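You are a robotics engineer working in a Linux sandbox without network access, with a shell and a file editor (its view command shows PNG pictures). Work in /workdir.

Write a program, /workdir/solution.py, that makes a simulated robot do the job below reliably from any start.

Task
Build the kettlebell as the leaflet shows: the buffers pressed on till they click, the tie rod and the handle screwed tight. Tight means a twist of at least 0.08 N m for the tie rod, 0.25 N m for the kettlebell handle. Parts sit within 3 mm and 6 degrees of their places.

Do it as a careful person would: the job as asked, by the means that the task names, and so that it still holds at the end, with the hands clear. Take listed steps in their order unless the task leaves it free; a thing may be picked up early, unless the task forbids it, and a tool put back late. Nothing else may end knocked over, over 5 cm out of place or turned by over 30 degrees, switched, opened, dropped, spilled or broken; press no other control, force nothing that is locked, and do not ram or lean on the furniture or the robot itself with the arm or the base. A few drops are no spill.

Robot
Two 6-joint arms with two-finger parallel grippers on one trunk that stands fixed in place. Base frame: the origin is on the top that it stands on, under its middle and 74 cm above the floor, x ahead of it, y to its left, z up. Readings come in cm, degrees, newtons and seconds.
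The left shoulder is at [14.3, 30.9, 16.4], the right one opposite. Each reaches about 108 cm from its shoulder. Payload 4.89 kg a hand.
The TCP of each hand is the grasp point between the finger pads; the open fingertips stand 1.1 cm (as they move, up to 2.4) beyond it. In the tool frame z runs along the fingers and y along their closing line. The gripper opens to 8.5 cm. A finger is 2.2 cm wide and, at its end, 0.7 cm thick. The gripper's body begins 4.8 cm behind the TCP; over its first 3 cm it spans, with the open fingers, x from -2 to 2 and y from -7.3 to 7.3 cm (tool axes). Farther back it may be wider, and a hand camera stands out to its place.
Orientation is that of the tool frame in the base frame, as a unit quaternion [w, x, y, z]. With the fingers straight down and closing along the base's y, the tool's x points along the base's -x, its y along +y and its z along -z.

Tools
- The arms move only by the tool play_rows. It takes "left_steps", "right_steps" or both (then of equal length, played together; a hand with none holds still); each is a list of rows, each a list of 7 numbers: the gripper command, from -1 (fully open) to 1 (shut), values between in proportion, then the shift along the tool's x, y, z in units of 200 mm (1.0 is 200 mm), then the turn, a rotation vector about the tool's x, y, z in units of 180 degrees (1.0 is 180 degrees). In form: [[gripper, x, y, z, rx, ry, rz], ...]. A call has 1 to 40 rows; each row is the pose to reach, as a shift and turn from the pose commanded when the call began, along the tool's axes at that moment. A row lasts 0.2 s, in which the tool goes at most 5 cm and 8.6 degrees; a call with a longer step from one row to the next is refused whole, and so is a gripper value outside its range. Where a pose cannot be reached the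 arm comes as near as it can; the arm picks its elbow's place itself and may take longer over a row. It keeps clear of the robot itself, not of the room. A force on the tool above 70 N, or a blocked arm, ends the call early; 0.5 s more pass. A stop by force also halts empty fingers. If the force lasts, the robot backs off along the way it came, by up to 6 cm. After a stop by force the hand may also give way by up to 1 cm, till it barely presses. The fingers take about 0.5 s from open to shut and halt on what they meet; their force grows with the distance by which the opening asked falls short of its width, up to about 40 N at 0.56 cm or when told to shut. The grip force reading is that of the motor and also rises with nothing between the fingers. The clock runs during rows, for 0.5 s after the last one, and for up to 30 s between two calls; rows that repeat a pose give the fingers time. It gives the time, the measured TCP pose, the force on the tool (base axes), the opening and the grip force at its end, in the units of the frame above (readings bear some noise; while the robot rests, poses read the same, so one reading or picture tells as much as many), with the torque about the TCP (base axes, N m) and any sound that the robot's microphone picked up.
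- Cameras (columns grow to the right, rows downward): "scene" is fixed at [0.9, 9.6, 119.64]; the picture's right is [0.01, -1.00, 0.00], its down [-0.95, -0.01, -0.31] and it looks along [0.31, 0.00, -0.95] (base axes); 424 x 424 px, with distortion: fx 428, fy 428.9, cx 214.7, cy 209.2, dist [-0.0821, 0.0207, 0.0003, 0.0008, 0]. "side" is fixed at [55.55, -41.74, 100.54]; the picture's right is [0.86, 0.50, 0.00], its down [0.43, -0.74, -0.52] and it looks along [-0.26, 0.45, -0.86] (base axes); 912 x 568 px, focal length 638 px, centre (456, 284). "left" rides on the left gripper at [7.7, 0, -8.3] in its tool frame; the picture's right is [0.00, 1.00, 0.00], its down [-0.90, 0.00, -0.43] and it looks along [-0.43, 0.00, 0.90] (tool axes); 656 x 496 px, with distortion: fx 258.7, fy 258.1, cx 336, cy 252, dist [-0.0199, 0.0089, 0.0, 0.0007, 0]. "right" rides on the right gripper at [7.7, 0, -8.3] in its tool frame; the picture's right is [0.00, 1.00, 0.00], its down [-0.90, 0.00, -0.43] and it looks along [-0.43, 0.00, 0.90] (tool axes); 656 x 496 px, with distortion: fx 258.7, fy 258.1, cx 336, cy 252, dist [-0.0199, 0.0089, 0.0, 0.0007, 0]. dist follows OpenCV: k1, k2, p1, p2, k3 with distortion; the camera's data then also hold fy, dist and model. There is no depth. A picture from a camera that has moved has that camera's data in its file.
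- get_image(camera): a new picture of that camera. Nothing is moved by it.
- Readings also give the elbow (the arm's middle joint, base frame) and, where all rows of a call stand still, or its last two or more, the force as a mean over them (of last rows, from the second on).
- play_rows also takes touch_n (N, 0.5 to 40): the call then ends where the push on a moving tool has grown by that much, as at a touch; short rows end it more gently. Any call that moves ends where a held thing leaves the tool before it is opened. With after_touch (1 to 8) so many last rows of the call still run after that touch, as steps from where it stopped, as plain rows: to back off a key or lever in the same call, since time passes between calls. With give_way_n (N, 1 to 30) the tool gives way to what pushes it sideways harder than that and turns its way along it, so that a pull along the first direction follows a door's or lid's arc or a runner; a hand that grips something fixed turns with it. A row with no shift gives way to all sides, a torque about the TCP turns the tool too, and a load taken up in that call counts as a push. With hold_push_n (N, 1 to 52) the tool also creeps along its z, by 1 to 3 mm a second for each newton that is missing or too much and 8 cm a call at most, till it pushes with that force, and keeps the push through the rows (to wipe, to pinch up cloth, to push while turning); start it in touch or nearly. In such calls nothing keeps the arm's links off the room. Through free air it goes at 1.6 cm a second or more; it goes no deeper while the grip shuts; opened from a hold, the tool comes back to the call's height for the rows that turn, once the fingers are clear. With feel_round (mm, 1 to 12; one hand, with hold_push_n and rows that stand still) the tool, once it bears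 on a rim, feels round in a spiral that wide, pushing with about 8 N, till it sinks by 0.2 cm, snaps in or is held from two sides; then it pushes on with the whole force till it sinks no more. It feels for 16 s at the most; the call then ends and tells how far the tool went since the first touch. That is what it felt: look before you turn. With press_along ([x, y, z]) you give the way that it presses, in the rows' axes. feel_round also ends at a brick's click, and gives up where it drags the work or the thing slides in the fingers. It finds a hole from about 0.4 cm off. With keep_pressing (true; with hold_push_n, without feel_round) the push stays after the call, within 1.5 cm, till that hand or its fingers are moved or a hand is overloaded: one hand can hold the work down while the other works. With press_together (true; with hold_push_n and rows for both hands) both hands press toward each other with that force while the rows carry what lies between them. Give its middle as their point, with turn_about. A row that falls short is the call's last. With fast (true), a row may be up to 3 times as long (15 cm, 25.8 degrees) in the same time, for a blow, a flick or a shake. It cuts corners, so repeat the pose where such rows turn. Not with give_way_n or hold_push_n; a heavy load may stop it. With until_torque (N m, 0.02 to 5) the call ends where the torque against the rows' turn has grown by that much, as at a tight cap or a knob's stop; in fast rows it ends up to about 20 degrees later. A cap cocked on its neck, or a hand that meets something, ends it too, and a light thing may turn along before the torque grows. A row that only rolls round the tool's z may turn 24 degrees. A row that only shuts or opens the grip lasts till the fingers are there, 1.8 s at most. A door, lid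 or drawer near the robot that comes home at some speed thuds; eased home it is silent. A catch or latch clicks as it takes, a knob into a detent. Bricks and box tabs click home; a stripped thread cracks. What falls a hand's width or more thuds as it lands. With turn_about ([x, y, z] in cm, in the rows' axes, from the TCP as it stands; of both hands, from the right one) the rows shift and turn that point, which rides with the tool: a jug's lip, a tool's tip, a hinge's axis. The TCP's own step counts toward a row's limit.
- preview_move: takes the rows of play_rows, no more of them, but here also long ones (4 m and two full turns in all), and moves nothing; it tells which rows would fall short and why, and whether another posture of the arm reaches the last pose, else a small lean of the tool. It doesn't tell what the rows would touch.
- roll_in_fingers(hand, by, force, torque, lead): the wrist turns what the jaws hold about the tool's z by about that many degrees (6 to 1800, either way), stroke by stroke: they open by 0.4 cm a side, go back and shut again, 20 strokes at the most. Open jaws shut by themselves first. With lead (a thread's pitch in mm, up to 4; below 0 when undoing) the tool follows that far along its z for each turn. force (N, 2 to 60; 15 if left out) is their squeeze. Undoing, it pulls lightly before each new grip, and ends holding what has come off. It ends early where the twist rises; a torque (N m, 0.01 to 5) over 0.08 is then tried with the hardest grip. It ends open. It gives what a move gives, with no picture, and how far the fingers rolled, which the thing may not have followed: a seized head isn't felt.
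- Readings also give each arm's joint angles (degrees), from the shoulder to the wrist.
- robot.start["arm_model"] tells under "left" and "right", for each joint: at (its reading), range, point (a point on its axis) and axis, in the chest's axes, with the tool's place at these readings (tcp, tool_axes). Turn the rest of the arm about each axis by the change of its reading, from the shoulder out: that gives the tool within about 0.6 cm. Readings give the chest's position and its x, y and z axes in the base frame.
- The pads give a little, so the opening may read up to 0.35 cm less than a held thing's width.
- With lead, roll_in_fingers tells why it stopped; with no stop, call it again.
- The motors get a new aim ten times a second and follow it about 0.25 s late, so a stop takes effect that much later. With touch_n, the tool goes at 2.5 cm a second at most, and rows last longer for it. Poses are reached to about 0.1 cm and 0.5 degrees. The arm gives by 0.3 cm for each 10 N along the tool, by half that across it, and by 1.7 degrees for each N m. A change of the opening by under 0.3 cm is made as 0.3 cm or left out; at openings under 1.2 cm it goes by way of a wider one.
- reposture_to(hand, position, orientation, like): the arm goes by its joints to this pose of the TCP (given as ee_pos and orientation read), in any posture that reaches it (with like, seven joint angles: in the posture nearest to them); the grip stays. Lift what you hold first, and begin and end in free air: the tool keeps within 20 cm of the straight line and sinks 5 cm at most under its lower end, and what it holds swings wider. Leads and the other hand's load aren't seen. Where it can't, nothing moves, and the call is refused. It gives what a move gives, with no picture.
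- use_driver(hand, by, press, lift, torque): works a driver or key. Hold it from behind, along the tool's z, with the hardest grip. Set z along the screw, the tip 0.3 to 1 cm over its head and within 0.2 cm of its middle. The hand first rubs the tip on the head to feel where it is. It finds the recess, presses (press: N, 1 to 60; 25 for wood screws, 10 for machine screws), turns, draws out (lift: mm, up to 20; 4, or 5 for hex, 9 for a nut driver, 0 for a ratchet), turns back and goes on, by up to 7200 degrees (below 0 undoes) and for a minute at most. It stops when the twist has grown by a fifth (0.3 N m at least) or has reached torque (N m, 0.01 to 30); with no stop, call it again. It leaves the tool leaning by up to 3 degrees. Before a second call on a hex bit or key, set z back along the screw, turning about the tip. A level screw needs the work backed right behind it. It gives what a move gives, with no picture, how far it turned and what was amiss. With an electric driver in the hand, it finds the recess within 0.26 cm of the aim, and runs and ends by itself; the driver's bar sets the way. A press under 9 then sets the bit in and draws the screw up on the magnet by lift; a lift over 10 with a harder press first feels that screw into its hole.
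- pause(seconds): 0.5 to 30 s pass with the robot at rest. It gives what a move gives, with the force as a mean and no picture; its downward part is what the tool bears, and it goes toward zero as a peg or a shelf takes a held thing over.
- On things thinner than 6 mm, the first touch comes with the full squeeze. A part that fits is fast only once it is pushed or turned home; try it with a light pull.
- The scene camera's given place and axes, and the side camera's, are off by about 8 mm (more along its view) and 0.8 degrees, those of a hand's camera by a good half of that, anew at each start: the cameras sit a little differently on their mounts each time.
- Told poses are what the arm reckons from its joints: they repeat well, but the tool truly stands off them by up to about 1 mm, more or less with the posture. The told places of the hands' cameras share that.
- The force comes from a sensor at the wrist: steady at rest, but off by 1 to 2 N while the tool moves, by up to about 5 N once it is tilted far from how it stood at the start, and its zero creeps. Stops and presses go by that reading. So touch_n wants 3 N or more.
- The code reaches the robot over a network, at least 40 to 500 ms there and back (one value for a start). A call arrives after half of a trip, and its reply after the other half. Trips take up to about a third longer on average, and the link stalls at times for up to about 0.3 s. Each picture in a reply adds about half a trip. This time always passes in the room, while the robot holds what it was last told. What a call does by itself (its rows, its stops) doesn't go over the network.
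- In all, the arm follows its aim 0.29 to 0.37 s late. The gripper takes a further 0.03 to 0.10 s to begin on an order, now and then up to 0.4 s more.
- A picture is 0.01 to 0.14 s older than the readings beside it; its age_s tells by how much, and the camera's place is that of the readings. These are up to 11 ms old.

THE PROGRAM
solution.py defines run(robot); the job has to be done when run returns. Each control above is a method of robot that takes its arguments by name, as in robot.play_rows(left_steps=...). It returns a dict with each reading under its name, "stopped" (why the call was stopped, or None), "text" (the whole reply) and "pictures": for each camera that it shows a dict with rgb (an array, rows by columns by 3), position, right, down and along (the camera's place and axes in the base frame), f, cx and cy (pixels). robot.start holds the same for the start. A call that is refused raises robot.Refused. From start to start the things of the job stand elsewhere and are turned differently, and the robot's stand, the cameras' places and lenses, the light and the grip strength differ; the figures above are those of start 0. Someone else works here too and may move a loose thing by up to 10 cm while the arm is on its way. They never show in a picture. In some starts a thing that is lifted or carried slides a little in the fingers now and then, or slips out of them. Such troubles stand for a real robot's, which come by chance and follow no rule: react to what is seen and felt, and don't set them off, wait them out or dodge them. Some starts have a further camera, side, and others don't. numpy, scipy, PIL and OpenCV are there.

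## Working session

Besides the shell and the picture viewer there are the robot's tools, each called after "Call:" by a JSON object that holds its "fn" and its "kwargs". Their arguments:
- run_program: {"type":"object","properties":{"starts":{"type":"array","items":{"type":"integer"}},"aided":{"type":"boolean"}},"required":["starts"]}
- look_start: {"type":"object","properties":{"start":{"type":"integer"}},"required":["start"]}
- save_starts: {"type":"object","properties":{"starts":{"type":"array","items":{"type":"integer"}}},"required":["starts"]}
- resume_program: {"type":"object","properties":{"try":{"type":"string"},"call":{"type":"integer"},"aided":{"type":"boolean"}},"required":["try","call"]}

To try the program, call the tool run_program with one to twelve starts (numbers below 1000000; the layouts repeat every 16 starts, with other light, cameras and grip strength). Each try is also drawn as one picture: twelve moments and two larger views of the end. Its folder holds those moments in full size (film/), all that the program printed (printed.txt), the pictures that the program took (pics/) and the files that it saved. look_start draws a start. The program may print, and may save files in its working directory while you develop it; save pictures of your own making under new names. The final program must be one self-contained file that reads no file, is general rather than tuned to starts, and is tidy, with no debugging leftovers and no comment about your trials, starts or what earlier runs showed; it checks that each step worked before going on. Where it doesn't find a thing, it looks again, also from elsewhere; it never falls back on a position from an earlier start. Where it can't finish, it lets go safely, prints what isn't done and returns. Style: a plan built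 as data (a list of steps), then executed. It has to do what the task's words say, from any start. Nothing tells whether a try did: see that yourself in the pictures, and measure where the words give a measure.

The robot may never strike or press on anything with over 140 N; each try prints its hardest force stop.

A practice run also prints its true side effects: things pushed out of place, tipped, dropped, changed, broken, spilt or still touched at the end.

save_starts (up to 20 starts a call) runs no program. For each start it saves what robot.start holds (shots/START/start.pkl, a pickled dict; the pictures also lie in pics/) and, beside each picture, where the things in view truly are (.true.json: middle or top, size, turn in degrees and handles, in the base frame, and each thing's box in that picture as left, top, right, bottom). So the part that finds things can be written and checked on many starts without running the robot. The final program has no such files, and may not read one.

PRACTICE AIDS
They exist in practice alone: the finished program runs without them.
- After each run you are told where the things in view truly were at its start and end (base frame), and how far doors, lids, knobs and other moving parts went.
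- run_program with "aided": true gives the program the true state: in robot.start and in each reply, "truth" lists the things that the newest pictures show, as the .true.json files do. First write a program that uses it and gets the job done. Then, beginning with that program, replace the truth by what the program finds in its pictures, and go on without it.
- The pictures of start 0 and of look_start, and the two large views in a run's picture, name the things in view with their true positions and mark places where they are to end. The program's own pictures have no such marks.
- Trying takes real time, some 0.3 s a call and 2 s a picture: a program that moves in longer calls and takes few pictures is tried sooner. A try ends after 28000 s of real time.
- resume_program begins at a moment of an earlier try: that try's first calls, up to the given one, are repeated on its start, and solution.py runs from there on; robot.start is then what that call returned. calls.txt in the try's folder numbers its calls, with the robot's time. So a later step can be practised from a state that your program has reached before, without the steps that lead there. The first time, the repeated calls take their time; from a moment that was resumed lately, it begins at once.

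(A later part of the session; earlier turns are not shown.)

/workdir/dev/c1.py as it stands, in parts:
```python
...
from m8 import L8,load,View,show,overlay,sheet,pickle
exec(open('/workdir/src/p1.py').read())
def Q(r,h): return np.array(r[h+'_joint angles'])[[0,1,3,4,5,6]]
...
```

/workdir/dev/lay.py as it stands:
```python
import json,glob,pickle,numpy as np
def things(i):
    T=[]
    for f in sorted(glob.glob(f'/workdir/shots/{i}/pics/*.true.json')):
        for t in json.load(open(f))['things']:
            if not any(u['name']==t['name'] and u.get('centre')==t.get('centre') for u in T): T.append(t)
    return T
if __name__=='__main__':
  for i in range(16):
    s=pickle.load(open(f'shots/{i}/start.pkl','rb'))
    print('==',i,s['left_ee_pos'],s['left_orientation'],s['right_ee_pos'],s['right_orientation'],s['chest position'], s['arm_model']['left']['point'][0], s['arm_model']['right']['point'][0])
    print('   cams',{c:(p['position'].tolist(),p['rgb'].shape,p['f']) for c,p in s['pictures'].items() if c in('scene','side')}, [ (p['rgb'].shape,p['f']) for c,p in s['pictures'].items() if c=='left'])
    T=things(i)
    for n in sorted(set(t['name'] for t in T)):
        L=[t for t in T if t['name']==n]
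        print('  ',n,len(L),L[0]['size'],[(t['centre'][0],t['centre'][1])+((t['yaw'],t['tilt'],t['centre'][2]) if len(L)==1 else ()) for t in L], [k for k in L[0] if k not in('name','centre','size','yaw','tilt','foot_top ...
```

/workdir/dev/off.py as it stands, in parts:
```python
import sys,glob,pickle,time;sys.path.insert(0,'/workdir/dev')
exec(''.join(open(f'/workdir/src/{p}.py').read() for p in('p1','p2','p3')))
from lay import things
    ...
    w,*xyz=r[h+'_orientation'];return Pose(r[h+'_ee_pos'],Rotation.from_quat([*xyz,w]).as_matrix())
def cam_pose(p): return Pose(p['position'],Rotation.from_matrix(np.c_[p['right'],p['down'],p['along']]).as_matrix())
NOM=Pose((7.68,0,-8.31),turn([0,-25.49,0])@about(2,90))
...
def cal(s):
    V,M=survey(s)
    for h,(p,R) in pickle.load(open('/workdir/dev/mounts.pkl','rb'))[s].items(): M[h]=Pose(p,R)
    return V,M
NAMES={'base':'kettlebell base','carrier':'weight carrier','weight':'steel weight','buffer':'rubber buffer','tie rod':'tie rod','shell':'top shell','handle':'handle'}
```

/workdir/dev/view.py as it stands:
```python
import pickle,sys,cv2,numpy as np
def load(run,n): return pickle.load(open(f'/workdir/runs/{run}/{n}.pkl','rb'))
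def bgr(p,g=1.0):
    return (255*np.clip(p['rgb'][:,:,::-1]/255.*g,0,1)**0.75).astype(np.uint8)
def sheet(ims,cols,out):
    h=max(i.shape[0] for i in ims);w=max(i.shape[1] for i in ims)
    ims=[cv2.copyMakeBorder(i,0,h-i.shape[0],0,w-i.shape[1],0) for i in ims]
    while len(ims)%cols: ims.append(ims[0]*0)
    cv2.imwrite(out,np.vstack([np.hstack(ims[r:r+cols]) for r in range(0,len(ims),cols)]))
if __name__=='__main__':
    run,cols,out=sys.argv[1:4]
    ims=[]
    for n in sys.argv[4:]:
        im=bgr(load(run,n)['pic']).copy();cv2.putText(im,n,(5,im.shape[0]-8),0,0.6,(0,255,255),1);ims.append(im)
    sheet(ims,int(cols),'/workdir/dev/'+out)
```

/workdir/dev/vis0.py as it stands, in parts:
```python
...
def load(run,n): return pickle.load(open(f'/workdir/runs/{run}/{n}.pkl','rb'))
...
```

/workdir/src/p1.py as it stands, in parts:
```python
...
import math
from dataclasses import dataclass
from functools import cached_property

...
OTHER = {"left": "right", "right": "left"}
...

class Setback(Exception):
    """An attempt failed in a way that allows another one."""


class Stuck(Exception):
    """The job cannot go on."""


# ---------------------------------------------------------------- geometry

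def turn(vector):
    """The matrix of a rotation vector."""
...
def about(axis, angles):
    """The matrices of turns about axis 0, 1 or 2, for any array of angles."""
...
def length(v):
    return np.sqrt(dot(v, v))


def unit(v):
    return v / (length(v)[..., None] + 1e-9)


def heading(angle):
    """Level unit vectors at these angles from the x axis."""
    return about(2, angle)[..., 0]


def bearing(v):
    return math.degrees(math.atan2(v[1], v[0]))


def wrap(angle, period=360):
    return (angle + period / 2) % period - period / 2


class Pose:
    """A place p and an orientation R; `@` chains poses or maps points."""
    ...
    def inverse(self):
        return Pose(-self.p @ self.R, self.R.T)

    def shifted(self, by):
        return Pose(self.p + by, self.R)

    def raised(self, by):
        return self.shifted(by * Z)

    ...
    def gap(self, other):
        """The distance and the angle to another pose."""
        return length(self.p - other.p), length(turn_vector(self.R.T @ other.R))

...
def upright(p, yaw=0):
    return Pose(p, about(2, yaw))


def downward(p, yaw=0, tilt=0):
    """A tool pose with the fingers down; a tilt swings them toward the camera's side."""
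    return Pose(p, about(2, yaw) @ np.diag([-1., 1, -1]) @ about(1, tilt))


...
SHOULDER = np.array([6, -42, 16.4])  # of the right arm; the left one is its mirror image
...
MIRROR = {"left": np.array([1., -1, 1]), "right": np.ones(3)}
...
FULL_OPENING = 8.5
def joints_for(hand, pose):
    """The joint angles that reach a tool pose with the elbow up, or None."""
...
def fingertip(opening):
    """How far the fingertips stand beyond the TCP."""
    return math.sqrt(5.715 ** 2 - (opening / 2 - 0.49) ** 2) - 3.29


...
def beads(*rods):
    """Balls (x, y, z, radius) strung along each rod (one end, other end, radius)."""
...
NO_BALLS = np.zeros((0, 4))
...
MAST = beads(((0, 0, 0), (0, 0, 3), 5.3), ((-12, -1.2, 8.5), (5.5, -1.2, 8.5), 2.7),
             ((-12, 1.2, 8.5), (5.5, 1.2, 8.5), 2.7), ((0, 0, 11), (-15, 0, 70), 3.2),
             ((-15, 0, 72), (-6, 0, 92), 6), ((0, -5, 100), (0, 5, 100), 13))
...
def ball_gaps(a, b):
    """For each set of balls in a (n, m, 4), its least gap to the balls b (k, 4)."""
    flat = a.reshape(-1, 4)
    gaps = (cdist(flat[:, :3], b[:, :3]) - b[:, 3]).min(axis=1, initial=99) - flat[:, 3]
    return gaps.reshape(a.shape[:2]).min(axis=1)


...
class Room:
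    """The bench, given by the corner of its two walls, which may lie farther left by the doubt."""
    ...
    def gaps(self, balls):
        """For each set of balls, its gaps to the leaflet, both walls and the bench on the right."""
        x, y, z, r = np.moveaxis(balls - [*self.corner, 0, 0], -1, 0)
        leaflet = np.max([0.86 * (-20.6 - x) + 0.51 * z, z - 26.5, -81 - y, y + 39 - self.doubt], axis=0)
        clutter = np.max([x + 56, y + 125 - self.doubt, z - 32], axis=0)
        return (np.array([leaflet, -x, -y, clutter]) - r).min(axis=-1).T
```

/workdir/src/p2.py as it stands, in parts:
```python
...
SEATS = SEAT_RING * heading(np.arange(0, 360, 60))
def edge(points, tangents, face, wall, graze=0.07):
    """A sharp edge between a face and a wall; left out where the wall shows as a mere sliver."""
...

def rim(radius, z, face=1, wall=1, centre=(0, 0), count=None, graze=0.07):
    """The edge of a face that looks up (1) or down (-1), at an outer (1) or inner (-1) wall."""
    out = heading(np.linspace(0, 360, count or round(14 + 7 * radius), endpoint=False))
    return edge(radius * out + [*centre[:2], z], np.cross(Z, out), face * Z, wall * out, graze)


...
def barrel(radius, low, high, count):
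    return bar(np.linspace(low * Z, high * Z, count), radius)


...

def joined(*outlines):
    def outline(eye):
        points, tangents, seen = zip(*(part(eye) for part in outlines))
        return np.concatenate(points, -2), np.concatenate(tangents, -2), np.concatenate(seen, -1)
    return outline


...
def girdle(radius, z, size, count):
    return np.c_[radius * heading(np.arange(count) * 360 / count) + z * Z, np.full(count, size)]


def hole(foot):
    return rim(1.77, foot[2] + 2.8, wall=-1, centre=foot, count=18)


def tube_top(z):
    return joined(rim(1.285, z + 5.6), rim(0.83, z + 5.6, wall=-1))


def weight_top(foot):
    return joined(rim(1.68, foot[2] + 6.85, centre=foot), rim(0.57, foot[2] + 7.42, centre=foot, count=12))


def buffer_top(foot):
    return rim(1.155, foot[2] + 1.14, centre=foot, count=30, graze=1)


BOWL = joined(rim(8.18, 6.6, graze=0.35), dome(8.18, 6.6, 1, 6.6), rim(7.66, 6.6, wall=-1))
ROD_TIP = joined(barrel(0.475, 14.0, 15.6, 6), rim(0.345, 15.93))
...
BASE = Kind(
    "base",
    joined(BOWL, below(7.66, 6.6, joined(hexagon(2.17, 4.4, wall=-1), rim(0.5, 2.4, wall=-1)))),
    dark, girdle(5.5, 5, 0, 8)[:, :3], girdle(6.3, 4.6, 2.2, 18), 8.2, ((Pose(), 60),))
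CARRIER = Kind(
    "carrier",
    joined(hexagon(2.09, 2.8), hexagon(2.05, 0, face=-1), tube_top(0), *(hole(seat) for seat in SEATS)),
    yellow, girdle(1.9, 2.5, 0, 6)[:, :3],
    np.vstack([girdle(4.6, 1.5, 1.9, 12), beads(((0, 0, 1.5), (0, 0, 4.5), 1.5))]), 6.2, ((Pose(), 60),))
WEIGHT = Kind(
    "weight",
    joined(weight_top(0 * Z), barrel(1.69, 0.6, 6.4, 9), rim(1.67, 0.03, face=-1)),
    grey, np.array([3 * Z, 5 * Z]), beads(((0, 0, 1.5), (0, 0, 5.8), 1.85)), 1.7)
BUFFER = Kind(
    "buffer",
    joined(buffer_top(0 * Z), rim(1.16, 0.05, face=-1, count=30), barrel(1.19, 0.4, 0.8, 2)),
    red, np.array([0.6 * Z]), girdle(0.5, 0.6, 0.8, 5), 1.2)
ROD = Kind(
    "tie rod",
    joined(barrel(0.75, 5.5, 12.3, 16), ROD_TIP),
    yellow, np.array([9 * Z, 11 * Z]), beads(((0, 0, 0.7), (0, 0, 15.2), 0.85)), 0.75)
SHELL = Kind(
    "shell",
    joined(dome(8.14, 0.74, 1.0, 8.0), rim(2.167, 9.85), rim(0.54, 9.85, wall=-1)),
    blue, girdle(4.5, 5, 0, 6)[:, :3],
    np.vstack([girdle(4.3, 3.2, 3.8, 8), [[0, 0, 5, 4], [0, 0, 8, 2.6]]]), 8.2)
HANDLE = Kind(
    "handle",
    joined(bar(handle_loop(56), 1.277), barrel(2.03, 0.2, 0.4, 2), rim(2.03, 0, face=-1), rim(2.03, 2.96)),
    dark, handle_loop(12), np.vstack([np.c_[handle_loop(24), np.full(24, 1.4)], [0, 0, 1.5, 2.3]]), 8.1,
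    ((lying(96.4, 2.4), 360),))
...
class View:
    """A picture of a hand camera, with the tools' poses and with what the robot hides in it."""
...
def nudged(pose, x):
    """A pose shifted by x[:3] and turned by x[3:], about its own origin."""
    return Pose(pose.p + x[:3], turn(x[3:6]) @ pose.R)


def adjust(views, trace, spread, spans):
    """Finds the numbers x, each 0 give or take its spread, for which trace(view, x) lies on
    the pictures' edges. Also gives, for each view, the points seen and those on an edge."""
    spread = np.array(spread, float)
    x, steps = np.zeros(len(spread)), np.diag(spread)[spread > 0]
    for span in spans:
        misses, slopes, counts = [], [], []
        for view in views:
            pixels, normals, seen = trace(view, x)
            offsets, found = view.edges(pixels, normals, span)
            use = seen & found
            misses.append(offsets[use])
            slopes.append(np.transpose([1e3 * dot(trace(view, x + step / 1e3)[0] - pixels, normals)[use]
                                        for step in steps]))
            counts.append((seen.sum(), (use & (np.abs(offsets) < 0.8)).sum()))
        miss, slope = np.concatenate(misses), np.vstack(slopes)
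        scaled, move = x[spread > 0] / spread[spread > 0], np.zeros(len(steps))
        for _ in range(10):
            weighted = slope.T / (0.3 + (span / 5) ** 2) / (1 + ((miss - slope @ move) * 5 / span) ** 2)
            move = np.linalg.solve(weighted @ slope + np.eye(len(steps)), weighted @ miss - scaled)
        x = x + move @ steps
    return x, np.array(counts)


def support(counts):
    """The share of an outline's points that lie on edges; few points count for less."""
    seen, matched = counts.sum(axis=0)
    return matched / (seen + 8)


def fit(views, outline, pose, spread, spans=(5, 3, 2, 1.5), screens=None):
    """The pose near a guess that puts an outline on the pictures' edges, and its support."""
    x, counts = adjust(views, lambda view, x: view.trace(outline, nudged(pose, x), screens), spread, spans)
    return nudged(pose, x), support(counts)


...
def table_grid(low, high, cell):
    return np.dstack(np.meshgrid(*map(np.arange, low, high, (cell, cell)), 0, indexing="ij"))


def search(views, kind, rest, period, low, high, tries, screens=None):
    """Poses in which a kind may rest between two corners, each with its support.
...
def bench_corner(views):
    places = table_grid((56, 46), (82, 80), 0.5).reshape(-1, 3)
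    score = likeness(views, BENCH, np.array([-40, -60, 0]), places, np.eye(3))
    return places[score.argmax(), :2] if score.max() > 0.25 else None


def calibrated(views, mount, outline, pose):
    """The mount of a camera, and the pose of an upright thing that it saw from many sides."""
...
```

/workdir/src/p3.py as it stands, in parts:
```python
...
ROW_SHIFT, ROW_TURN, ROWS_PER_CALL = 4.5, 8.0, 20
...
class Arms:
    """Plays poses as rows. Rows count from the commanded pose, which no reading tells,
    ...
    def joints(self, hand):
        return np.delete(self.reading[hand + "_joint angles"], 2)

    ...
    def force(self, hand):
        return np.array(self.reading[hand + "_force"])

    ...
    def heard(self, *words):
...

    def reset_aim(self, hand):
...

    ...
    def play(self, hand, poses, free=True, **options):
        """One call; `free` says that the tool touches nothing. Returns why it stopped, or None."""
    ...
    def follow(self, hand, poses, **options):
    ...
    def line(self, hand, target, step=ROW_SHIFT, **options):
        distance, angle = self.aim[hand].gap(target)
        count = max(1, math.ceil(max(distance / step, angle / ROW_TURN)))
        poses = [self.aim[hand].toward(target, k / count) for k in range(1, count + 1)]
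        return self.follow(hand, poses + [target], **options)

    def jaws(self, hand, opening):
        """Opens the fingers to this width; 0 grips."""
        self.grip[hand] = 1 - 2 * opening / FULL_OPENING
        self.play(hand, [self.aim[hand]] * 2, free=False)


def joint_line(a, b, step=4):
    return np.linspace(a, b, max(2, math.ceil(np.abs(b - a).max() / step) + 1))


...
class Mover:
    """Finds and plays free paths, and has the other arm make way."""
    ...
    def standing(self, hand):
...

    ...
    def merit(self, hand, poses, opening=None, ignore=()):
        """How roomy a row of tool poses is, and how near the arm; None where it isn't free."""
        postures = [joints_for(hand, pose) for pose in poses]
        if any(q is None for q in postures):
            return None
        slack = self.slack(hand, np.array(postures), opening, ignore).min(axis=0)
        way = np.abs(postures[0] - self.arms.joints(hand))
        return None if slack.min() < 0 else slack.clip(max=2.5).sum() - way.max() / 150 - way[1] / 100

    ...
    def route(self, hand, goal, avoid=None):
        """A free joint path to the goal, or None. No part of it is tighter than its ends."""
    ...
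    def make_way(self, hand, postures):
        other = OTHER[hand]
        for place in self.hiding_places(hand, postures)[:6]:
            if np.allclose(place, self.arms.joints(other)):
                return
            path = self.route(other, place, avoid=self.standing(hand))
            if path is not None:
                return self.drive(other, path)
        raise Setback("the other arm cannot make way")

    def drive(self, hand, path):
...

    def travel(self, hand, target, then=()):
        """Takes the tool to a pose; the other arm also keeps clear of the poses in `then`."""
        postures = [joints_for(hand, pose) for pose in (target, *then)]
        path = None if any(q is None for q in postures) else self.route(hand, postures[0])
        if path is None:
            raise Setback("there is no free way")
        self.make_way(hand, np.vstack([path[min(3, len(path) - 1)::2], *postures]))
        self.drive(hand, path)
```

```bash
cd /workdir && python3 - <<'E'
s=open('src/p2.py').read()
s=s.replace('''def rim(radius, z, face=1, wall=1, centre=(0, 0), count=None, graze=0.07):''','''def rim(radius, z, face=1, wall=1, count=None, graze=0.07):''')
s=s.replace("edge(radius * out + [*centre[:2], z], np.cross","edge(radius * out + z * Z, np.cross")
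s=s.replace('''def joined(*outlines):''','''def moved(inner, by):
    def outline(eye):
        points, tangents, seen = inner(eye - by)
        return points + by, tangents, seen
    return outline


def joined(*outlines):''')
a=s.index('def hole(foot):');b=s.index('BOWL = ')
s=s[:a]+'''HOLE = rim(1.77, 2.8, wall=-1, count=18)
TUBE_TOP = joined(rim(1.285, 5.6), rim(0.83, 5.6, wall=-1))
WEIGHT_TOP = joined(rim(1.68, 6.85), rim(0.57, 7.42, count=12))
BUFFER_TOP = rim(1.155, 1.14, count=30, graze=1)
'''+s[b:]
s=s.replace("tube_top(0), *(hole(seat) for seat in SEATS)","TUBE_TOP, *(moved(HOLE, seat) for seat in SEATS)").replace("weight_top(0 * Z)","WEIGHT_TOP").replace("buffer_top(0 * Z)","BUFFER_TOP")
s=s.replace("joined(barrel(0.75, 5.5, 12.3, 16), ROD_TIP),","joined(barrel(0.75, 2.5, 12.3, 22), rim(0.75, 1.27, face=-1, count=30), ROD_TIP),")
open('src/p2.py','w').write(s)
s=open('src/p3.py').read()
s=s.replace('''        if any(q is None for q in postures):
            return None
        slack =''','''        if any(q is None for q in postures) or np.abs(np.diff(postures, axis=0)).max(initial=0) > 120:
            return None
        slack =''')
a=s.index('    def travel(')
s=s[:a]+'''    def travel(self, hand, target, then=(), past=False):
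        """Takes the tool to a pose. The other arm makes way, for the poses in `then` too,
        unless it is to be passed where it stands."""
        postures = [joints_for(hand, pose) for pose in (target, *then)]
        avoid = self.standing(OTHER[hand]) if past else None
        path = None if any(q is None for q in postures) else self.route(hand, postures[0], avoid)
        if path is None:
            raise Setback("there is no free way")
        if not past:
            self.make_way(hand, np.vstack([path[min(3, len(path) - 1)::2], *postures]))
        self.drive(hand, path)
'''
s=s.replace('''        return self.follow(hand, poses + [target], **options)
''','''        return self.follow(hand, poses + [target], **options)

    def move(self, hand, target, step=ROW_SHIFT, **options):
        """A line that has to be played to its end."""
        stopped = self.line(hand, target, step, **options)
        if stopped:
            raise Setback(stopped)

    def rise(self, hand, by):
        self.move(hand, self.aim[hand].raised(by), step=2.5)
''')
open('src/p3.py','w').write(s)
E
cat > src/p4.py <<'E'


# ---------------------------------------------------------------- the job

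@dataclass(frozen=True)
class Manner:
    """How a kind of part is handled."""
    count: int
    tip: float       # the fingertips' height on the part
    width: float     # between the fingers
    opening: float   # to take it
    release: float   # to let go of it in the assembly
    seat: float      # the height of its foot in the assembly
    entry: float     # from this far over its seat on, it may touch
    hover: float     # it is held this far over its seat, and this far aside, to look at the seat
    aside: float


MANNERS = {
    SHELL: Manner(1, 8.7, 4.39, 6.4, 6.0, 5.9, 3.6, 13.8, 9),
    CARRIER: Manner(1, 3.3, 2.6, 5.0, 4.0, 2.4, 2.2, 9.0, 8),
    HANDLE: Manner(1, 8.2, 2.55, 5.0, 5.0, 15.75, 1.5, 4.0, 0),
    ROD: Manner(1, 11.0, 1.47, 4.0, 2.5, 2.1, 6.0, 11.0, 3),
    BUFFER: Manner(6, 0.27, 2.3, 4.5, 3.4, 9.3, 0.7, 5.5, 0),
    WEIGHT: Manner(6, 5.4, 3.38, 5.6, 4.0, 2.4, 8.0, 10.6, 2),
}
TABLE = np.array([[-6, -60], [62, 68]])
CARRY_HEIGHT = 11.0
BLOCK = beads(((0, 0, 2), (0, 0, 3), 3.3))
BOSS_GRIPS = [Pose((0, 0.85, 1.48), about(0, 90) @ about(2, yaw)) for yaw in (0, 180)]

SURVEY = {"right": ((36, -8, 0), (36, -38, 0), (28, -22, 90), (18, -14, 0), (15, -4, -90), (18, 16, 60),
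                    (28, 22, 120)),
          "left": ((36, 40, 0), (34, 38, 70), (32, 24, -90), (22, -4, 20), (32, 32, 140))}
GAUGING = ((120, 4, 21), (60, 6, 30), (0, 3, 21), (-60, 9, 24), (-100, 4, 21), (-30, -4, 28))


@dataclass(eq=False)
class Thing:
    """A part that isn't built in yet. While it is held, its pose is in the tool's frame."""
    kind: Kind
    pose: Pose

    @property
    def middle(self):
        return self.pose @ self.kind.middle

    @property
    def balls(self):
        return placed(self.kind.body, self.pose)


def placed(balls, pose):
    return np.c_[pose @ balls[:, :3], balls[:, 3]]


def grip_on(kind, yaw, tilt=0):
    """The tool's pose in a part's frame; tilted, the pads' leading corners hold the part."""
    manner = MANNERS[kind]
    R = downward(0 * Z, yaw, tilt).R
    pad = np.array([-0.5 * np.clip(tilt / 30, -1, 1), 0, fingertip(manner.width) - 0.7])
    lowest = min((R @ [x, 0, fingertip(manner.width)])[2] for x in (-1.1, 1.1))
    return Pose((*-(R @ pad)[:2], manner.tip - lowest), R)


def approach(pose, rise=CARRY_HEIGHT):
    """Tool poses on the way along its own axis, from this much higher to the pose."""
    back = pose.R[:, 2] * rise / min(pose.R[2, 2], -0.7)
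    return [pose.shifted(share * back) for share in (1, 0.6, 0.3, 0)]


def gaze(point, yaw, tilt, roll, distance):
    """A tool pose from which the camera has a point in the clear part of its picture."""
    R = downward(point, yaw, tilt).R @ about(2, roll)
    return Pose(point - R @ [7.7 - 0.14 * distance, 0, distance - 8.3], R)


def best_of(options):
    """Of pairs (merit or None, choice), the best choice or None."""
    return max((option for option in options if option[0] is not None),
               key=lambda option: option[0], default=(None, None))[1]


class Job:
    def __init__(self, robot):
        self.robot, self.arms = robot, Arms(robot)
        self.mover = Mover(self.arms, self.obstacles)
        self.mounts, self.gauged = {}, set()
        self.base = self.block = None
        self.loose, self.held, self.built = [], {}, []

    # ------------------------------------------------------------ what is known

    def count(self, kind):
        return sum(part.kind is kind for part in self.built)

    def missing(self, kind):
        known = (*self.loose, *self.held.values(), *self.built)
        return MANNERS[kind].count - sum(thing.kind is kind for thing in known)

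    def obstacles(self, ignore=()):
        groups = [thing.balls for thing in self.loose if thing not in ignore]
        if self.base and BASE not in ignore:
            groups += [placed(balls, self.base) for balls in (BASE.body, *(part.balls for part in self.built))]
        if self.block and ROD not in ignore:
            groups.append(placed(BLOCK, self.block))
        return np.vstack([NO_BALLS, *groups])

    def assembly(self):
        """The base with what has been built into it, as a kind of its own."""
        if self.count(SHELL):
            return replace(SHELL, rests=((Pose(), 0),), core=SHELL.core + MANNERS[SHELL].seat * Z,
                           outline=moved(SHELL.outline, MANNERS[SHELL].seat * Z))
        if not self.count(CARRIER):
            return BASE
        tops = [moved(top, seat + MANNERS[kind].seat * Z) for k, seat in enumerate(SEATS)
                for kind, top in [(BUFFER, BUFFER_TOP) if k < self.count(BUFFER) else
                                  (WEIGHT, WEIGHT_TOP) if k < self.count(WEIGHT) else (CARRIER, HOLE)]]
        return replace(BASE, rests=((Pose(), 360),), core=girdle(7.3, 6, 0, 8)[:, :3],
                       outline=joined(BOWL, moved(TUBE_TOP, MANNERS[CARRIER].seat * Z), *tops))

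    def screens(self, view):
        """What may hide the assembly: its own weights, and what the hand holds."""
        weights = [placed(part.balls[:-1], self.base) for part in self.built if part.kind is WEIGHT]
        return np.vstack([placed(self.mover.load[view.hand], view.tools[view.hand]), *weights])

    # ------------------------------------------------------------ looking

    def look(self, hand):
        picture = self.robot.get_image(camera=hand)["pictures"][hand]
        tools = {each: self.arms.pose(each) for each in HANDS}
        axes = Rotation.from_matrix(np.transpose([picture[axis] for axis in ("right", "down", "along")]))
        self.mounts.setdefault(hand, tools[hand].inverse() @ Pose(picture["position"], axes.as_matrix()))
        own = self.mover.balls(hand, self.arms.joints(hand), max(self.arms.opening(hand), 0.1))[0]
        return View(picture, hand, tools, self.mounts, np.vstack([MAST, own, self.mover.standing(OTHER[hand])]))

    def looks(self, hand, poses):
        """Pictures from those of the poses that the hand can get to."""
        views = []
        for pose in poses:
            try:
                self.mover.travel(hand, pose)
                views.append(self.look(hand))
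            except NoWay:
                continue
        return views

    def looks_at(self, point, height=28):
        """Pictures of a place from up to three sides."""
        views = []
        for side in (-120, 0, 120):
            options = [(hand, downward((*(point[:2] + shift * heading(yaw)[:2]), height), yaw))
                       for hand in HANDS if hand not in self.held
                       for yaw in range(side - 40, side + 41, 20) for shift in (2, -8, -16)]
            choice = best_of((merit and merit - length(pose.p[:2] - point[:2]) / 3, (hand, pose))
                             for hand, pose in options for merit in [self.mover.merit(hand, [pose])])
            if choice:
                views += self.looks(choice[0], choice[1:])
        return views

    def find_base(self, views, low=TABLE[0], high=TABLE[1]):
        kind = self.assembly()
        pose, sure = max(search(views, kind, *kind.rests[0], low, high, 3), key=lambda found: found[1],
                         default=(None, 0))
        if sure < 0.3:
            return False
        self.base = pose
        return True

    def gauge(self, hand):
        """Finds out how a camera truly sits, from pictures of the base."""
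        side = 1 if hand == "right" else -1
        for _ in range(3):
            views = self.looks(hand, [downward(self.base.p + ahead * heading(side * yaw) + z * Z, side * yaw)
                                      for yaw, ahead, z in GAUGING])
            if len(views) >= 4:
                mount, base, counts = calibrated(views, self.mounts[hand], BASE.outline, self.base)
                if np.all(counts[:, 1] > 0.65 * counts[:, 0]):
                    self.mounts[hand], self.base = mount, base
                    self.gauged.add(hand)
                    return
            self.find_base(self.looks_at(self.base.p, 36))
        raise Setback(f"the {hand} camera could not be gauged")

    def has_room(self, thing):
        """Whether a thing that was seen can truly be there."""
        cores = thing.balls * [1, 1, 1, 0]
        solids = np.vstack([self.obstacles([ROD] if thing.kind is ROD else []), *self.mover.fixed.values()])
        return (ball_gaps(cores[None], solids)[0] > 0 and self.mover.room.gaps(cores[None]).min() > 0
                and length((thing.middle - self.base.p)[:2]) > BASE.radius)

    def scan(self, views, low=TABLE[0], high=TABLE[1]):
        """Finds the loose parts between two corners anew."""
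        self.loose = [thing for thing in self.loose
                      if np.any(thing.middle[:2] < low + 1) or np.any(thing.middle[:2] > high - 1)]
        for kind in MANNERS:
            if not self.missing(kind):
                continue
            screens = self.obstacles([ROD])
            found = [each for rest in kind.rests
                     for each in search(views, kind, *rest, low, high, 2 * self.missing(kind) + 2, screens)]
            for pose, sure in sorted(found, key=lambda each: -each[1]):
                thing = Thing(kind, pose)
                if self.missing(kind) and sure > 0.38 and self.has_room(thing):
                    self.loose.append(thing)
                    if kind is ROD and pose.lean < 10:
                        self.block = pose

    def survey(self):
        """Looks over the whole table, from more and more places while parts are missing."""
        views = []
        for hand in ("right", "left"):
            self.arms.jaws(hand, FULL_OPENING)
            views += self.looks(hand, [downward((x, y, 36), yaw) for x, y, yaw in SURVEY[hand]])
            if hand not in self.gauged:
                if not self.base and not self.find_base(views):
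                    raise Setback("the base was not seen")
                self.gauge(hand)
            corner = bench_corner(views)
            if corner is not None:
                self.mover.room = Room(corner, 0)
        self.find_base(views, self.base.p[:2] - 13, self.base.p[:2] + 13)
        self.scan(views)
        for point in ((16, 36), (42, 46), (14, -28), (10, 12), (44, -42), (44, 14)):
            if any(map(self.missing, MANNERS)):
                views += self.looks_at(np.array(point))
                self.scan(views)
        self.mover.floor = CARRY_HEIGHT - 1

    def look_for_lost(self, point):
        """Looks round a place where something is amiss, and then everywhere if need be."""
        views = self.looks_at(point)
        if length((point - self.base.p)[:2]) < 10:
            self.find_base(views, point[:2] - 14, point[:2] + 14)
        self.scan(views, point[:2] - 14, point[:2] + 14)
        if any(map(self.missing, MANNERS)):
            self.survey()

    def refind(self, view, thing):
        """Measures a loose part where it was last seen."""
        turns = thing.kind is CARRIER or thing.pose.lean > 10
        pose, sure = fit([view], thing.kind.outline, thing.pose, (0.3, 0.3, 0, 0, 0, 3 * turns),
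                         screens=self.obstacles([thing, ROD]))
        if sure < 0.35:
            raise Setback(f"the {thing.kind.name} is not where it was", thing.middle)
        thing.pose = pose

    def refind_base(self, views):
        turns = not self.count(SHELL)
        pose, sure = fit(views, self.assembly().outline, self.base, (0.3, 0.3, 0, 0, 0, 2 * turns),
                         screens=self.screens(views[0]))
        if sure < 0.35:
            raise Setback("the base is not where it was", self.base.p)
        self.base = pose

    def hold(self, hand, thing):
        self.held[hand], self.mover.load[hand] = thing, thing.balls

    def unhold(self, hand):
        self.mover.load[hand] = NO_BALLS
        return self.held.pop(hand)

    def measure_grip(self, hand, views, offset=0 * Z):
        """Measures how a part sits in the fingers; it can slide between the pads and pivot there."""
        thing, pads = self.held[hand], Pose(1.5 * Z)

        def grip(x):
            return nudged(pads, x) @ pads.inverse() @ thing.pose

        def trace(view, x):
            return view.trace(thing.kind.outline, view.tools[hand].shifted(offset) @ grip(x))

        fits = [adjust(views, trace, (slide, 0.05, slide, 0.5, pivot, 2 * (thing.kind in (CARRIER, HANDLE))), spans)
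                for slide, pivot, spans in ((0.15, 1.5, (4, 3, 2, 1.5)), (0.6, 6, (20, 14, 9, 6, 4, 3, 2, 1.5)))]
        x, counts = fits[int(support(fits[1][1]) > support(fits[0][1]) + 0.1)]
        if support(counts) < 0.2:
            raise Setback(f"the {thing.kind.name} is not seen in the fingers")
        self.hold(hand, Thing(thing.kind, grip(x)))

    # ------------------------------------------------------------ taking and putting down

    def choose_grip(self, kind):
        """The loose part that is best to take, the hand, and the tool's pose on it."""
        things, opening = [thing for thing in self.loose if thing.kind is kind], MANNERS[kind].opening
        if not things:
            raise Setback(f"no {kind.name} is in sight", self.base.p)
        for tilts in ((0,), (-15, 15), (-30, 30), (-45, 45)):
            grips = BOSS_GRIPS if kind is HANDLE else [
                grip_on(kind, yaw, tilt) for yaw in range(0, 360, 15) for tilt in tilts]
            choice = best_of((self.mover.merit(hand, approach(thing.pose @ grip), opening, [thing]),
                              (thing, hand, grip)) for thing in things for hand in HANDS for grip in grips)
            if choice:
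                return choice
        raise Setback(f"the {kind.name} is out of reach", things[0].middle)

    def pick(self, thing, hand, grip):
        arms, manner = self.arms, MANNERS[thing.kind]
        arms.jaws(hand, manner.opening)
        above, *below = approach(thing.pose @ grip)
        self.mover.travel(hand, above, below)
        self.refind(self.look(hand), thing)
        above, *_, at = approach(thing.pose @ grip)
        arms.move(hand, above)
        if arms.line(hand, at, step=2, touch_n=5):
            arms.line(hand, above)
            raise Setback(f"the fingers met something at the {thing.kind.name}", thing.middle)
        self.refind(self.look(hand), thing)
        arms.jaws(hand, 0)
        width = 3.05 if thing.kind is HANDLE else manner.width
        if abs(arms.opening(hand) - width) > 0.45:
            raise Setback(f"the fingers missed the {thing.kind.name}", thing.middle)
        pose = arms.pose(hand).inverse() @ thing.pose
        off_centre = (pose @ (thing.kind.middle * Z if thing.kind is not HANDLE else 1.48 * Z))[1]
        self.loose.remove(thing)
        self.hold(hand, Thing(thing.kind, pose.shifted(-off_centre * Y)))
        arms.move(hand, above, step=2.5)

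    def free_spots(self, kind, near):
        """Places on the table with room for a part and the hand, nearest first."""
        spots = table_grid((20, -38), (43, 42), 3).reshape(-1, 3)
        room = ball_gaps(np.c_[spots + 3 * Z, np.full(len(spots), kind.radius)][:, None], self.obstacles())
        return spots[np.argsort(length(spots - near) / 15 - room.clip(max=6))[:6]]

    def put_down(self, hand):
        """Sets the held part on the table, or the tie rod in its block."""
        thing = self.held[hand]
        manner, (rest, _) = MANNERS[thing.kind], thing.kind.rests[0]
        spots = [self.block.p] if thing.kind is ROD else self.free_spots(thing.kind, self.arms.pose(hand).p * [1, 1, 0])
        tools = [upright(spot, yaw) @ Pose(-(rest @ thing.kind.middle) * [1, 1, 0]) @ rest @ thing.pose.inverse()
                 for spot in spots for yaw in range(0, 360, 30)]
        tool = best_of((self.mover.merit(hand, [tool.raised(CARRY_HEIGHT), *approach(tool)], manner.opening), tool)
                       for tool in tools)
        if tool is None:
            raise Setback(f"there is no place to put the {thing.kind.name} down")
        self.mover.travel(hand, tool.raised(CARRY_HEIGHT), [tool])
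        self.arms.move(hand, tool.raised(6 if thing.kind is ROD else 2), step=2.5)
        self.arms.line(hand, tool.raised(-0.3), step=0.3, touch_n=4, free=False)
        self.arms.jaws(hand, manner.opening)
        self.loose.append(Thing(thing.kind, tool @ self.unhold(hand).pose))
        self.arms.move(hand, approach(tool)[0], step=2.5)

    def fetch(self, kind):
        """Returns a hand that holds such a part; one that had to be taken askew is set down first."""
        for _ in range(4):
            for hand, thing in self.held.items():
                if thing.kind is kind:
                    return hand
            thing, hand, grip = self.choose_grip(kind)
            self.pick(thing, hand, grip)
            if kind is not HANDLE and grip.lean < 175:
                self.put_down(hand)
        raise Setback(f"the {kind.name} cannot be taken from above")

    # ------------------------------------------------------------ building in

    def bring(self, kind, foot, yaws, mark=None):
        """Fetches a part and holds it over its seat, with the tool at one of these yaws on the base.
        A mark is the outline round the seat that the part has to meet. Returns hand and seat."""
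        manner, hand = MANNERS[kind], self.fetch(kind)
        grip = self.held[hand].pose.inverse()
        spin = 0 if kind is CARRIER else grip.yaw - 180

        def way(yaw):
            tool = self.base @ upright(foot, yaw - spin) @ grip
            return [tool.raised(manner.hover).shifted(-manner.aside * unit(tool.R[:, 0] * [1, 1, 0])),
                    tool.raised(manner.hover), tool]

        yaw = best_of((self.mover.merit(hand, way(yaw), manner.release, [BASE]), yaw) for yaw in yaws)
        if yaw is None:
            raise Stuck(f"the seat of the {kind.name} is out of reach")
        self.mover.travel(hand, way(yaw)[0], way(yaw)[1:])
        view = self.look(hand)
        self.refind_base([view])
        base = self.base
        if mark:
            pose, sure = fit([view], mark, base, (0.1, 0.1, 0, 0, 0, 0), (3, 2, 1.5), self.screens(view))
            base = pose if sure > 0.3 and pose.gap(base)[0] < 0.3 else base
        self.measure_grip(hand, [view])
        seat = base @ upright(foot, yaw - spin)
        self.arms.move(hand, self.tool_for(hand, seat.raised(manner.hover)))
        return hand, seat

    def tool_for(self, hand, pose):
        return pose @ self.held[hand].pose.inverse()

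    def height(self, hand, seat):
        """How far the held part stands over its seat."""
        return (self.arms.pose(hand) @ self.held[hand].pose).p[2] - seat.p[2]

    def lower(self, hand, seat, force, tolerance):
        """Lowers the held part till it rests on its seat, feeling round where it catches."""
        arms, kind = self.arms, self.held[hand].kind
        entry = seat.raised(MANNERS[kind].entry + 0.6)
        for _ in range(3):
            arms.move(hand, self.tool_for(hand, entry), step=2.5)
            self.measure_grip(hand, [self.look(hand)])
            arms.move(hand, self.tool_for(hand, entry))
            touched = arms.line(hand, self.tool_for(hand, seat.raised(-0.8)), step=0.4, touch_n=force, free=False)
            if touched and self.height(hand, seat) > tolerance:
                arms.play(hand, [arms.aim[hand]] * 2, hold_push_n=force + 4, feel_round=4)
            if touched and abs(self.height(hand, seat)) <= tolerance:
                return
        raise Setback(f"the {kind.name} does not go into its seat")

    def let_go(self, hand, foot):
        """Leaves the held part in the assembly."""
        kind = self.held[hand].kind
        self.arms.jaws(hand, MANNERS[kind].release)
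        self.unhold(hand)
        self.built.append(Thing(kind, Pose(foot)))
        self.arms.rise(hand, 7)

    def insert_carrier(self):
        foot = MANNERS[CARRIER].seat * Z
        hand, seat = self.bring(CARRIER, foot, range(0, 360, 60))
        self.lower(hand, seat, 6, 0.35)
        self.let_go(hand, foot)

    def insert_weight(self, k):
        foot = SEATS[k] + MANNERS[WEIGHT].seat * Z
        holes = joined(*(moved(HOLE, seat) for seat in SEATS[k:]), TUBE_TOP)
        hand, seat = self.bring(WEIGHT, foot, (60 * k - 90, 60 * k + 90), moved(holes, foot * Z))
        self.lower(hand, seat, 6, 0.45)
        self.let_go(hand, foot)

    def press(self, hand):
        """Pushes down harder and harder, till a click; returns whether it came."""
        arms = self.arms
        start, resting = arms.aim[hand], arms.force(hand)[2]
        for depth in np.arange(0.7, 3.6, 0.3):
            arms.line(hand, start.raised(-depth), step=0.3, free=False)
            if arms.heard("snap", "click") or arms.force(hand)[2] - resting > 50:
                break
        clicked = arms.heard("snap", "click")
        arms.line(hand, start, free=False)
        return clicked

    def press_buffer(self, k):
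        arms, foot = self.arms, SEATS[k] + MANNERS[BUFFER].seat * Z
        pin = moved(WEIGHT_TOP, SEATS[k] + MANNERS[WEIGHT].seat * Z)
        hand, seat = self.bring(BUFFER, foot, (60 * k - 90, 60 * k + 90), pin)
        self.lower(hand, seat, 4, 0.42)
        clicked = arms.heard("snap", "click") or self.press(hand)
        self.let_go(hand, foot)
        if not clicked:
            arms.jaws(hand, 0)
            top = downward(seat.p + (1.2 + fingertip(0)) * Z, arms.pose(hand).yaw - 180)
            arms.move(hand, top.raised(1.5))
            arms.line(hand, top.raised(-0.5), step=0.2, touch_n=4, free=False)
            clicked = self.press(hand)
            arms.rise(hand, 7)
        if not clicked:
            raise Stuck("a buffer did not click")

    def screw_rod(self):
        foot = MANNERS[ROD].seat * Z
        hand, seat = self.bring(ROD, foot, range(0, 360, 30), moved(TUBE_TOP, MANNERS[CARRIER].seat * Z))
        self.lower(hand, seat, 5, 0.5)
        self.arms.jaws(hand, MANNERS[ROD].release)
        for _ in range(6):
            self.arms.reading = self.robot.roll_in_fingers(hand=hand, by=1080, force=15, torque=0.14, lead=1.5)
            self.arms.reset_aim(hand)
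            if "rose to the torque" in self.arms.reading["text"]:
                break
        else:
            raise Stuck("the tie rod does not get tight")
        self.let_go(hand, 1.2 * Z)

    def close_shell(self):
        foot = MANNERS[SHELL].seat * Z
        hand, seat = self.bring(SHELL, foot, range(0, 360, 30))
        self.lower(hand, seat, 10, 0.35)
        self.let_go(hand, foot)

    def hand_over(self, giver):
        """Passes the handle, held by its boss, to the other hand, which takes its top bar."""
        arms, mover, taker = self.arms, self.mover, OTHER[giver]
        opening, boss = MANNERS[HANDLE].opening, self.held[giver].pose.inverse()
        facing = 180 if giver == "right" else 0
        options = []
        for x, y, z, yaw, end in itertools.product((28, 38), range(-30, 31, 12), (14, 24), (-30, 0, 30), (0, 180)):
            offer = Pose((x, y, z), about(2, facing + yaw) @ about(0, 45))
            bar = grip_on(HANDLE, end)
            ways = {giver: approach(offer @ boss, 7), taker: approach(offer @ bar, 7)}
            merits = [mover.merit(giver, ways[giver][-1:]), *(mover.merit(hand, ways[hand], opening) for hand in HANDS)]
            if None not in merits:
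                balls = [mover.balls(hand, joints_for(hand, ways[hand][-1]), opening) for hand in HANDS]
                if ball_gaps(balls[0], balls[1][0])[0] > 1:
                    options.append((sum(merits) - z / 10, (ways, bar)))
        if not options:
            raise Stuck("the hands cannot meet")
        ways, bar = best_of(options)
        arms.jaws(taker, opening)
        mover.travel(giver, ways[giver][-1])
        mover.travel(taker, ways[taker][0], past=True)
        self.measure_grip(giver, [self.look(giver), self.look(taker)])
        handle = arms.pose(giver) @ self.held[giver].pose
        arms.move(taker, approach(handle @ bar, 7)[0])
        arms.move(taker, handle @ bar, step=2, touch_n=5)
        arms.jaws(taker, 0)
        if abs(arms.opening(taker) - MANNERS[HANDLE].width) > 0.45:
            raise Setback("the fingers missed the handle's bar")
        arms.jaws(giver, opening)
        self.unhold(giver)
        self.hold(taker, Thing(HANDLE, bar.inverse()))
        arms.move(giver, ways[giver][0], step=2.5)
        return taker

    def watch(self, hand, point, facing):
        """Pictures of a point under the other hand, from both sides of a direction."""
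        mover, views = self.mover, []
        for side in (-1, 1):
            poses = [gaze(point, facing + side * swing, tilt, roll, 25)
                     for swing in (25, 45) for tilt in (-50, -40) for roll in (0, 90, 180, 270)]
            pose = best_of(
                (mover.merit(hand, [pose]), pose) for pose in poses for q in [joints_for(hand, pose)]
                if q is not None and ball_gaps(mover.balls(hand, q), mover.standing(OTHER[hand]))[0] > 2.5)
            if pose:
                mover.travel(hand, pose, past=True)
                views.append(self.look(hand))
        if not views:
            raise Setback("the handle cannot be watched")
        return views

    def half_turn(self, hand, axis, step, **options):
        """Turns the tool clockwise about an upright axis, following the thread."""
        start = Pose(axis).inverse() @ self.arms.aim[hand]
        poses = [upright(axis - 0.15 * angle / 360 * Z, -angle) @ start for angle in range(step, 181, step)]
        return self.arms.play(hand, poses, free=False, **options)

    def screw_handle(self):
        arms, mover, manner = self.arms, self.mover, MANNERS[HANDLE]
        hand = self.fetch(HANDLE)
        if self.held[hand].pose.lean < 150:
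            hand = self.hand_over(hand)
        watcher = OTHER[hand]
        facing = bearing(self.base.p - SHOULDER * MIRROR[watcher])

        def stroke(yaw):
            seats = [upright(self.base.p + manner.seat * Z, yaw - angle) for angle in (0, 90, 180)]
            return [self.tool_for(hand, seat) for seat in (seats[0].raised(manner.hover), *seats)]

        yaw = best_of((mover.merit(hand, stroke(yaw), manner.opening, [BASE]), yaw)
                      for yaw in facing + np.array([70, 90, 110, 250, 270, 290]))
        if yaw is None:
            raise Stuck("the seat of the handle is out of reach")
        mover.travel(hand, stroke(yaw)[0], stroke(yaw)[1:])
        self.refind_base([self.look(hand)])
        arms.move(hand, stroke(yaw)[0])
        views = self.watch(watcher, self.base.p + 21 * Z, facing)
        seen, _ = fit(views, self.assembly().outline, self.base, (0.2, 0.2, 0.1, 0, 0, 0))
        self.measure_grip(hand, views, seen.p - self.base.p)
        seat = upright(self.base.p + manner.seat * Z, yaw)
        arms.move(hand, self.tool_for(hand, seat.raised(manner.entry + 0.5)))
        arms.line(hand, self.tool_for(hand, seat), step=0.25, touch_n=5, free=False)
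        if self.height(hand, seat) > 0.95:
            arms.play(hand, [arms.aim[hand]] * 2, hold_push_n=8, feel_round=4)
        if self.height(hand, seat) > 0.95:
            arms.rise(hand, 3)
            raise Setback("the handle does not find the thread")
        self.half_turn(hand, seat.p, 6, hold_push_n=5)
        arms.jaws(hand, manner.opening)
        top = upright(seat.p + 0.45 * Z, yaw) @ grip_on(HANDLE, self.unhold(hand).pose.inverse().yaw - 180)
        top = downward(top.p, yaw + 180 * round(wrap(top.yaw - 180 - yaw) / 180))
        self.built.append(Thing(HANDLE, seat))
        for k in range(14):
            arms.rise(hand, 4.5)
            arms.follow(hand, [upright(seat.p * [1, 1, 0], -angle) @ Pose(-seat.p * [1, 1, 0]) @ top.raised(4.5)
                               for angle in np.linspace(172, 0, 23)])
            arms.move(hand, top.raised(-0.075 * k), step=2.5)
            arms.jaws(hand, 0)
            stopped = self.half_turn(hand, seat.p, 6, until_torque=0.4)
            arms.jaws(hand, manner.opening)
            if stopped:
                break
        else:
            raise Stuck("the handle does not get tight")
        arms.rise(hand, 10)

    # ------------------------------------------------------------ when things go wrong

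    def recover(self, place):
        """Brings the hands back into the open and, if something is amiss at a place, looks there."""
        arms = self.arms
        for hand in HANDS:
            if hand in self.held and arms.opening(hand) < 0.8:
                self.unhold(hand)
                place = arms.pose(hand).p
            if hand not in self.held:
                arms.jaws(hand, max(arms.opening(hand) + 1, 4.0) if arms.opening(hand) < 7 else FULL_OPENING)
            slack = self.mover.slack(hand, arms.joints(hand))[0, -2:].min()
            if slack < 0:
                arms.line(hand, approach(arms.aim[hand], 8)[0], step=2.5)
        for hand in list(self.held):
            if self.held[hand].kind is not HANDLE:
                self.put_down(hand)
        if place is not None:
            self.look_for_lost(place)

    def attempt(self, action, *arguments):
        setback = None
        for _ in range(7):
            try:
                if setback:
                    self.recover(setback.place)
                return action(self, *arguments)
            except Setback as caught:
                setback = caught
                print("Trying again:", caught)
        raise Stuck(str(setback))

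    def withdraw(self):
        for hand in HANDS:
            if hand in self.held:
                self.put_down(hand)


PLAN = [
    ("find the parts", Job.survey),
    ("put the carrier into the base", Job.insert_carrier),
    *[(f"put weight {k + 1} into the carrier", Job.insert_weight, k) for k in range(6)],
    *[(f"press buffer {k + 1} on its weight", Job.press_buffer, k) for k in range(6)],
    ("screw in the tie rod", Job.screw_rod),
    ("put on the top shell", Job.close_shell),
    ("screw on the handle", Job.screw_handle),
]


def run(robot):
    job = Job(robot)
    for done, (_, *step) in enumerate(PLAN):
        try:
            job.attempt(*step)
        except Stuck as reason:
            print(f"Stopped: {reason}. Not done: " + "; ".join(name for name, *_ in PLAN[done:]))
            break
    else:
        print("The kettlebell is built.")
    job.withdraw()
E
python3 - <<'E'
s=open('/workdir/src/p1.py').read()
s=s.replace('from dataclasses import dataclass\n','from dataclasses import dataclass, replace\n')
s=s.replace('''class Setback(Exception):
    """An attempt failed in a way that allows another one."""
''','''class Setback(Exception):
    """An attempt failed in a way that allows another one; a place tells where to look again."""

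    def __init__(self, reason, place=None):
        super().__init__(reason)
        self.place = place


class NoWay(Setback):
    """A move was not begun, for want of a free path."""
''')
open('/workdir/src/p1.py','w').write(s)
s=open('/workdir/src/p3.py').read()
s=s.replace('raise Setback("the other arm cannot make way")','raise NoWay("the other arm cannot make way")').replace('raise Setback("there is no free way")','raise NoWay("there is no free way")')
open('/workdir/src/p3.py','w').write(s)
E
sed -i "s/for p in('p1','p2','p3')/for p in('p1','p2','p3','p4')/" dev/off.py
cat > dev/t10.py <<'E'
from off import *
class R: start={h+k:v for h in HANDS for k,v in {'_width':8.5,'_ee_pos':[30,0,30],'_orientation':[0,0,1,0],'_joint angles':[0,-15,0,95,80,90,0]}.items()}
def job_for(s,cache=True):
    job=Job(R);f=f'/workdir/dev/lay{s}.pkl'
    import os
    if not(cache and os.path.exists(f)):
        V,M=cal(s);S=[v for n,v in V.items() if n!='r2' and int(n[1:])<(8 if n[0]=='r' else 6)]
        job.find_base(S);job.mover.room=Room(bench_corner(S),0);job.scan(S)
        pickle.dump((job.base.__dict__,job.block.__dict__,job.mover.room.corner,[(t.kind.name,t.pose.__dict__) for t in job.loose]),open(f,'wb'))
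    b,k,c,L=pickle.load(open(f,'rb'));K={k.name:k for k in MANNERS}
    job.base=Pose(**b);job.block=Pose(**k);job.mover.room=Room(c,0);job.loose=[Thing(K[n],Pose(**p)) for n,p in L];job.mover.floor=10
    return job
if __name__=='__main__':
  for s in map(int,sys.argv[1:] or range(16)):
    t=time.time();job=job_for(s);line=f'{s} miss {[k.name for k in MANNERS if job.missing(k)]} '
    T=things(s);line+=str([(t.kind.name,t.middle.round()) for t in job.loose if t.kind is not HANDLE and min(length(t.pose.p[:2]-u['centre'][:2]) for u in T if u['name']==NAMES[t.kind.name])>.5])
    for kind in [CARRIER]+[WEIGHT]*6+[BUFFER]*6+[ROD,SHELL,HANDLE]:
        try: th,h,g=job.choose_grip(kind)
        except Setback as e: line+=f' !{kind.name}{e.place[:2].round()}';continue
        line+=f' {kind.name[0]}{h[0].upper()}'+(f'({180-g.lean:.0f} at {th.pose.p[:2].round()})' if g.lean<175 and kind is not HANDLE else '')
        job.loose.remove(th);k=job.count(kind);job.built.append(Thing(kind,Pose((SEATS[k] if kind in(WEIGHT,BUFFER) else 0)+MANNERS[kind].seat*Z)))
    print(line,'%.0fs'%(time.time()-t),flush=True)
E
cd dev && (python3 t10.py 0 1 2 3 4 5 6 7 > /tmp/a.txt 2>&1 & python3 t10.py 8 9 10 11 12 13 14 15 > /tmp/b.txt 2>&1; wait; cat /tmp/a.txt /tmp/b.txt)
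```

```text
0 miss [] [] cL wL wL wL wL wR(15 at [ 7. 28.]) wR(15 at [21. 47.]) bR bL bR bR bL(15 at [14.  4.]) bL(15 at [12. -3.]) tR sR hL 18s
1 miss [] [] cL wL wL wL wL wL wL bL bR bL bR bR bL tR sR hR 15s
2 miss [] [] cL wR wR wL wR wR(15 at [23. 43.]) wR(15 at [44. 47.]) bL bR bL bR bR(30 at [12. -2.]) !buffer[ 31. -19.] tR sR !handle[ 26. -52.] 15s
3 miss [] [] cL wL wR wL wR wR wL(15 at [25. 47.]) bR bR bL bL bR bR tR sR hR 15s
4 miss [] [] cR wL wL wL wL wR wR bR bL bR bL bR bR(30 at [4. 7.]) tR sR hR 16s
5 miss [] [] cL wL wL wL wL wR wL(15 at [46. 49.]) bR bL bR bL bR bR(30 at [5. 8.]) tR sR hR 16s
6 miss [] [] cL wR wR wL wR wR(15 at [11. 29.]) wR(30 at [19. 39.]) bL bL bL bR(15 at [  0. -20.]) bR(15 at [9. 9.]) bR(15 at [18. -5.]) tR sR !handle[ 24. -49.] 14s
7 miss [] [] cR wL wR wR wR wL wL(15 at [52. 22.]) bR bR bR bR bL bL tR sR hR 15s
8 miss [] [] cL wL wL wL wL wR wR bL bR bR bR bL bR(45 at [ 8. -2.]) tR sR hR 15s
9 miss [] [] cL wL wL wL wR wR wR bL bR bR bL bR bL(15 at [ 14. -30.]) tR sR hR 15s
10 miss [] [] cL wL wL wR wR wR wR bR bL bR bR bR(15 at [ 27. -45.]) bR(15 at [12.  7.]) tR sR hR 15s
11 miss [] [] cL wL wL wL wL wL wL(30 at [16. 51.]) bL bR bR bR bL bL tR sR hL 15s
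12 miss [] [] cL wR wL wR wR wR wL(15 at [27. 44.]) bR bR bL bL bR bL tR sR !handle[ 24. -48.] 15s
13 miss [] [] cL wL wL wL wR wR wL(15 at [52. 45.]) bL bR bL bR bR bR tR sR !handle[ 23. -36.] 15s
14 miss [] [] cL wL wL wL wL wR wR(15 at [37. 43.]) bR bR bR bL bR bR(15 at [15.  3.]) tR sR !handle[ 22. -51.] 14s
15 miss [] [] cL wL wL wL wL wL wR bR bL bL bL bR(15 at [22. 40.]) bL(30 at [26. -1.]) tR sR hR 15s
```

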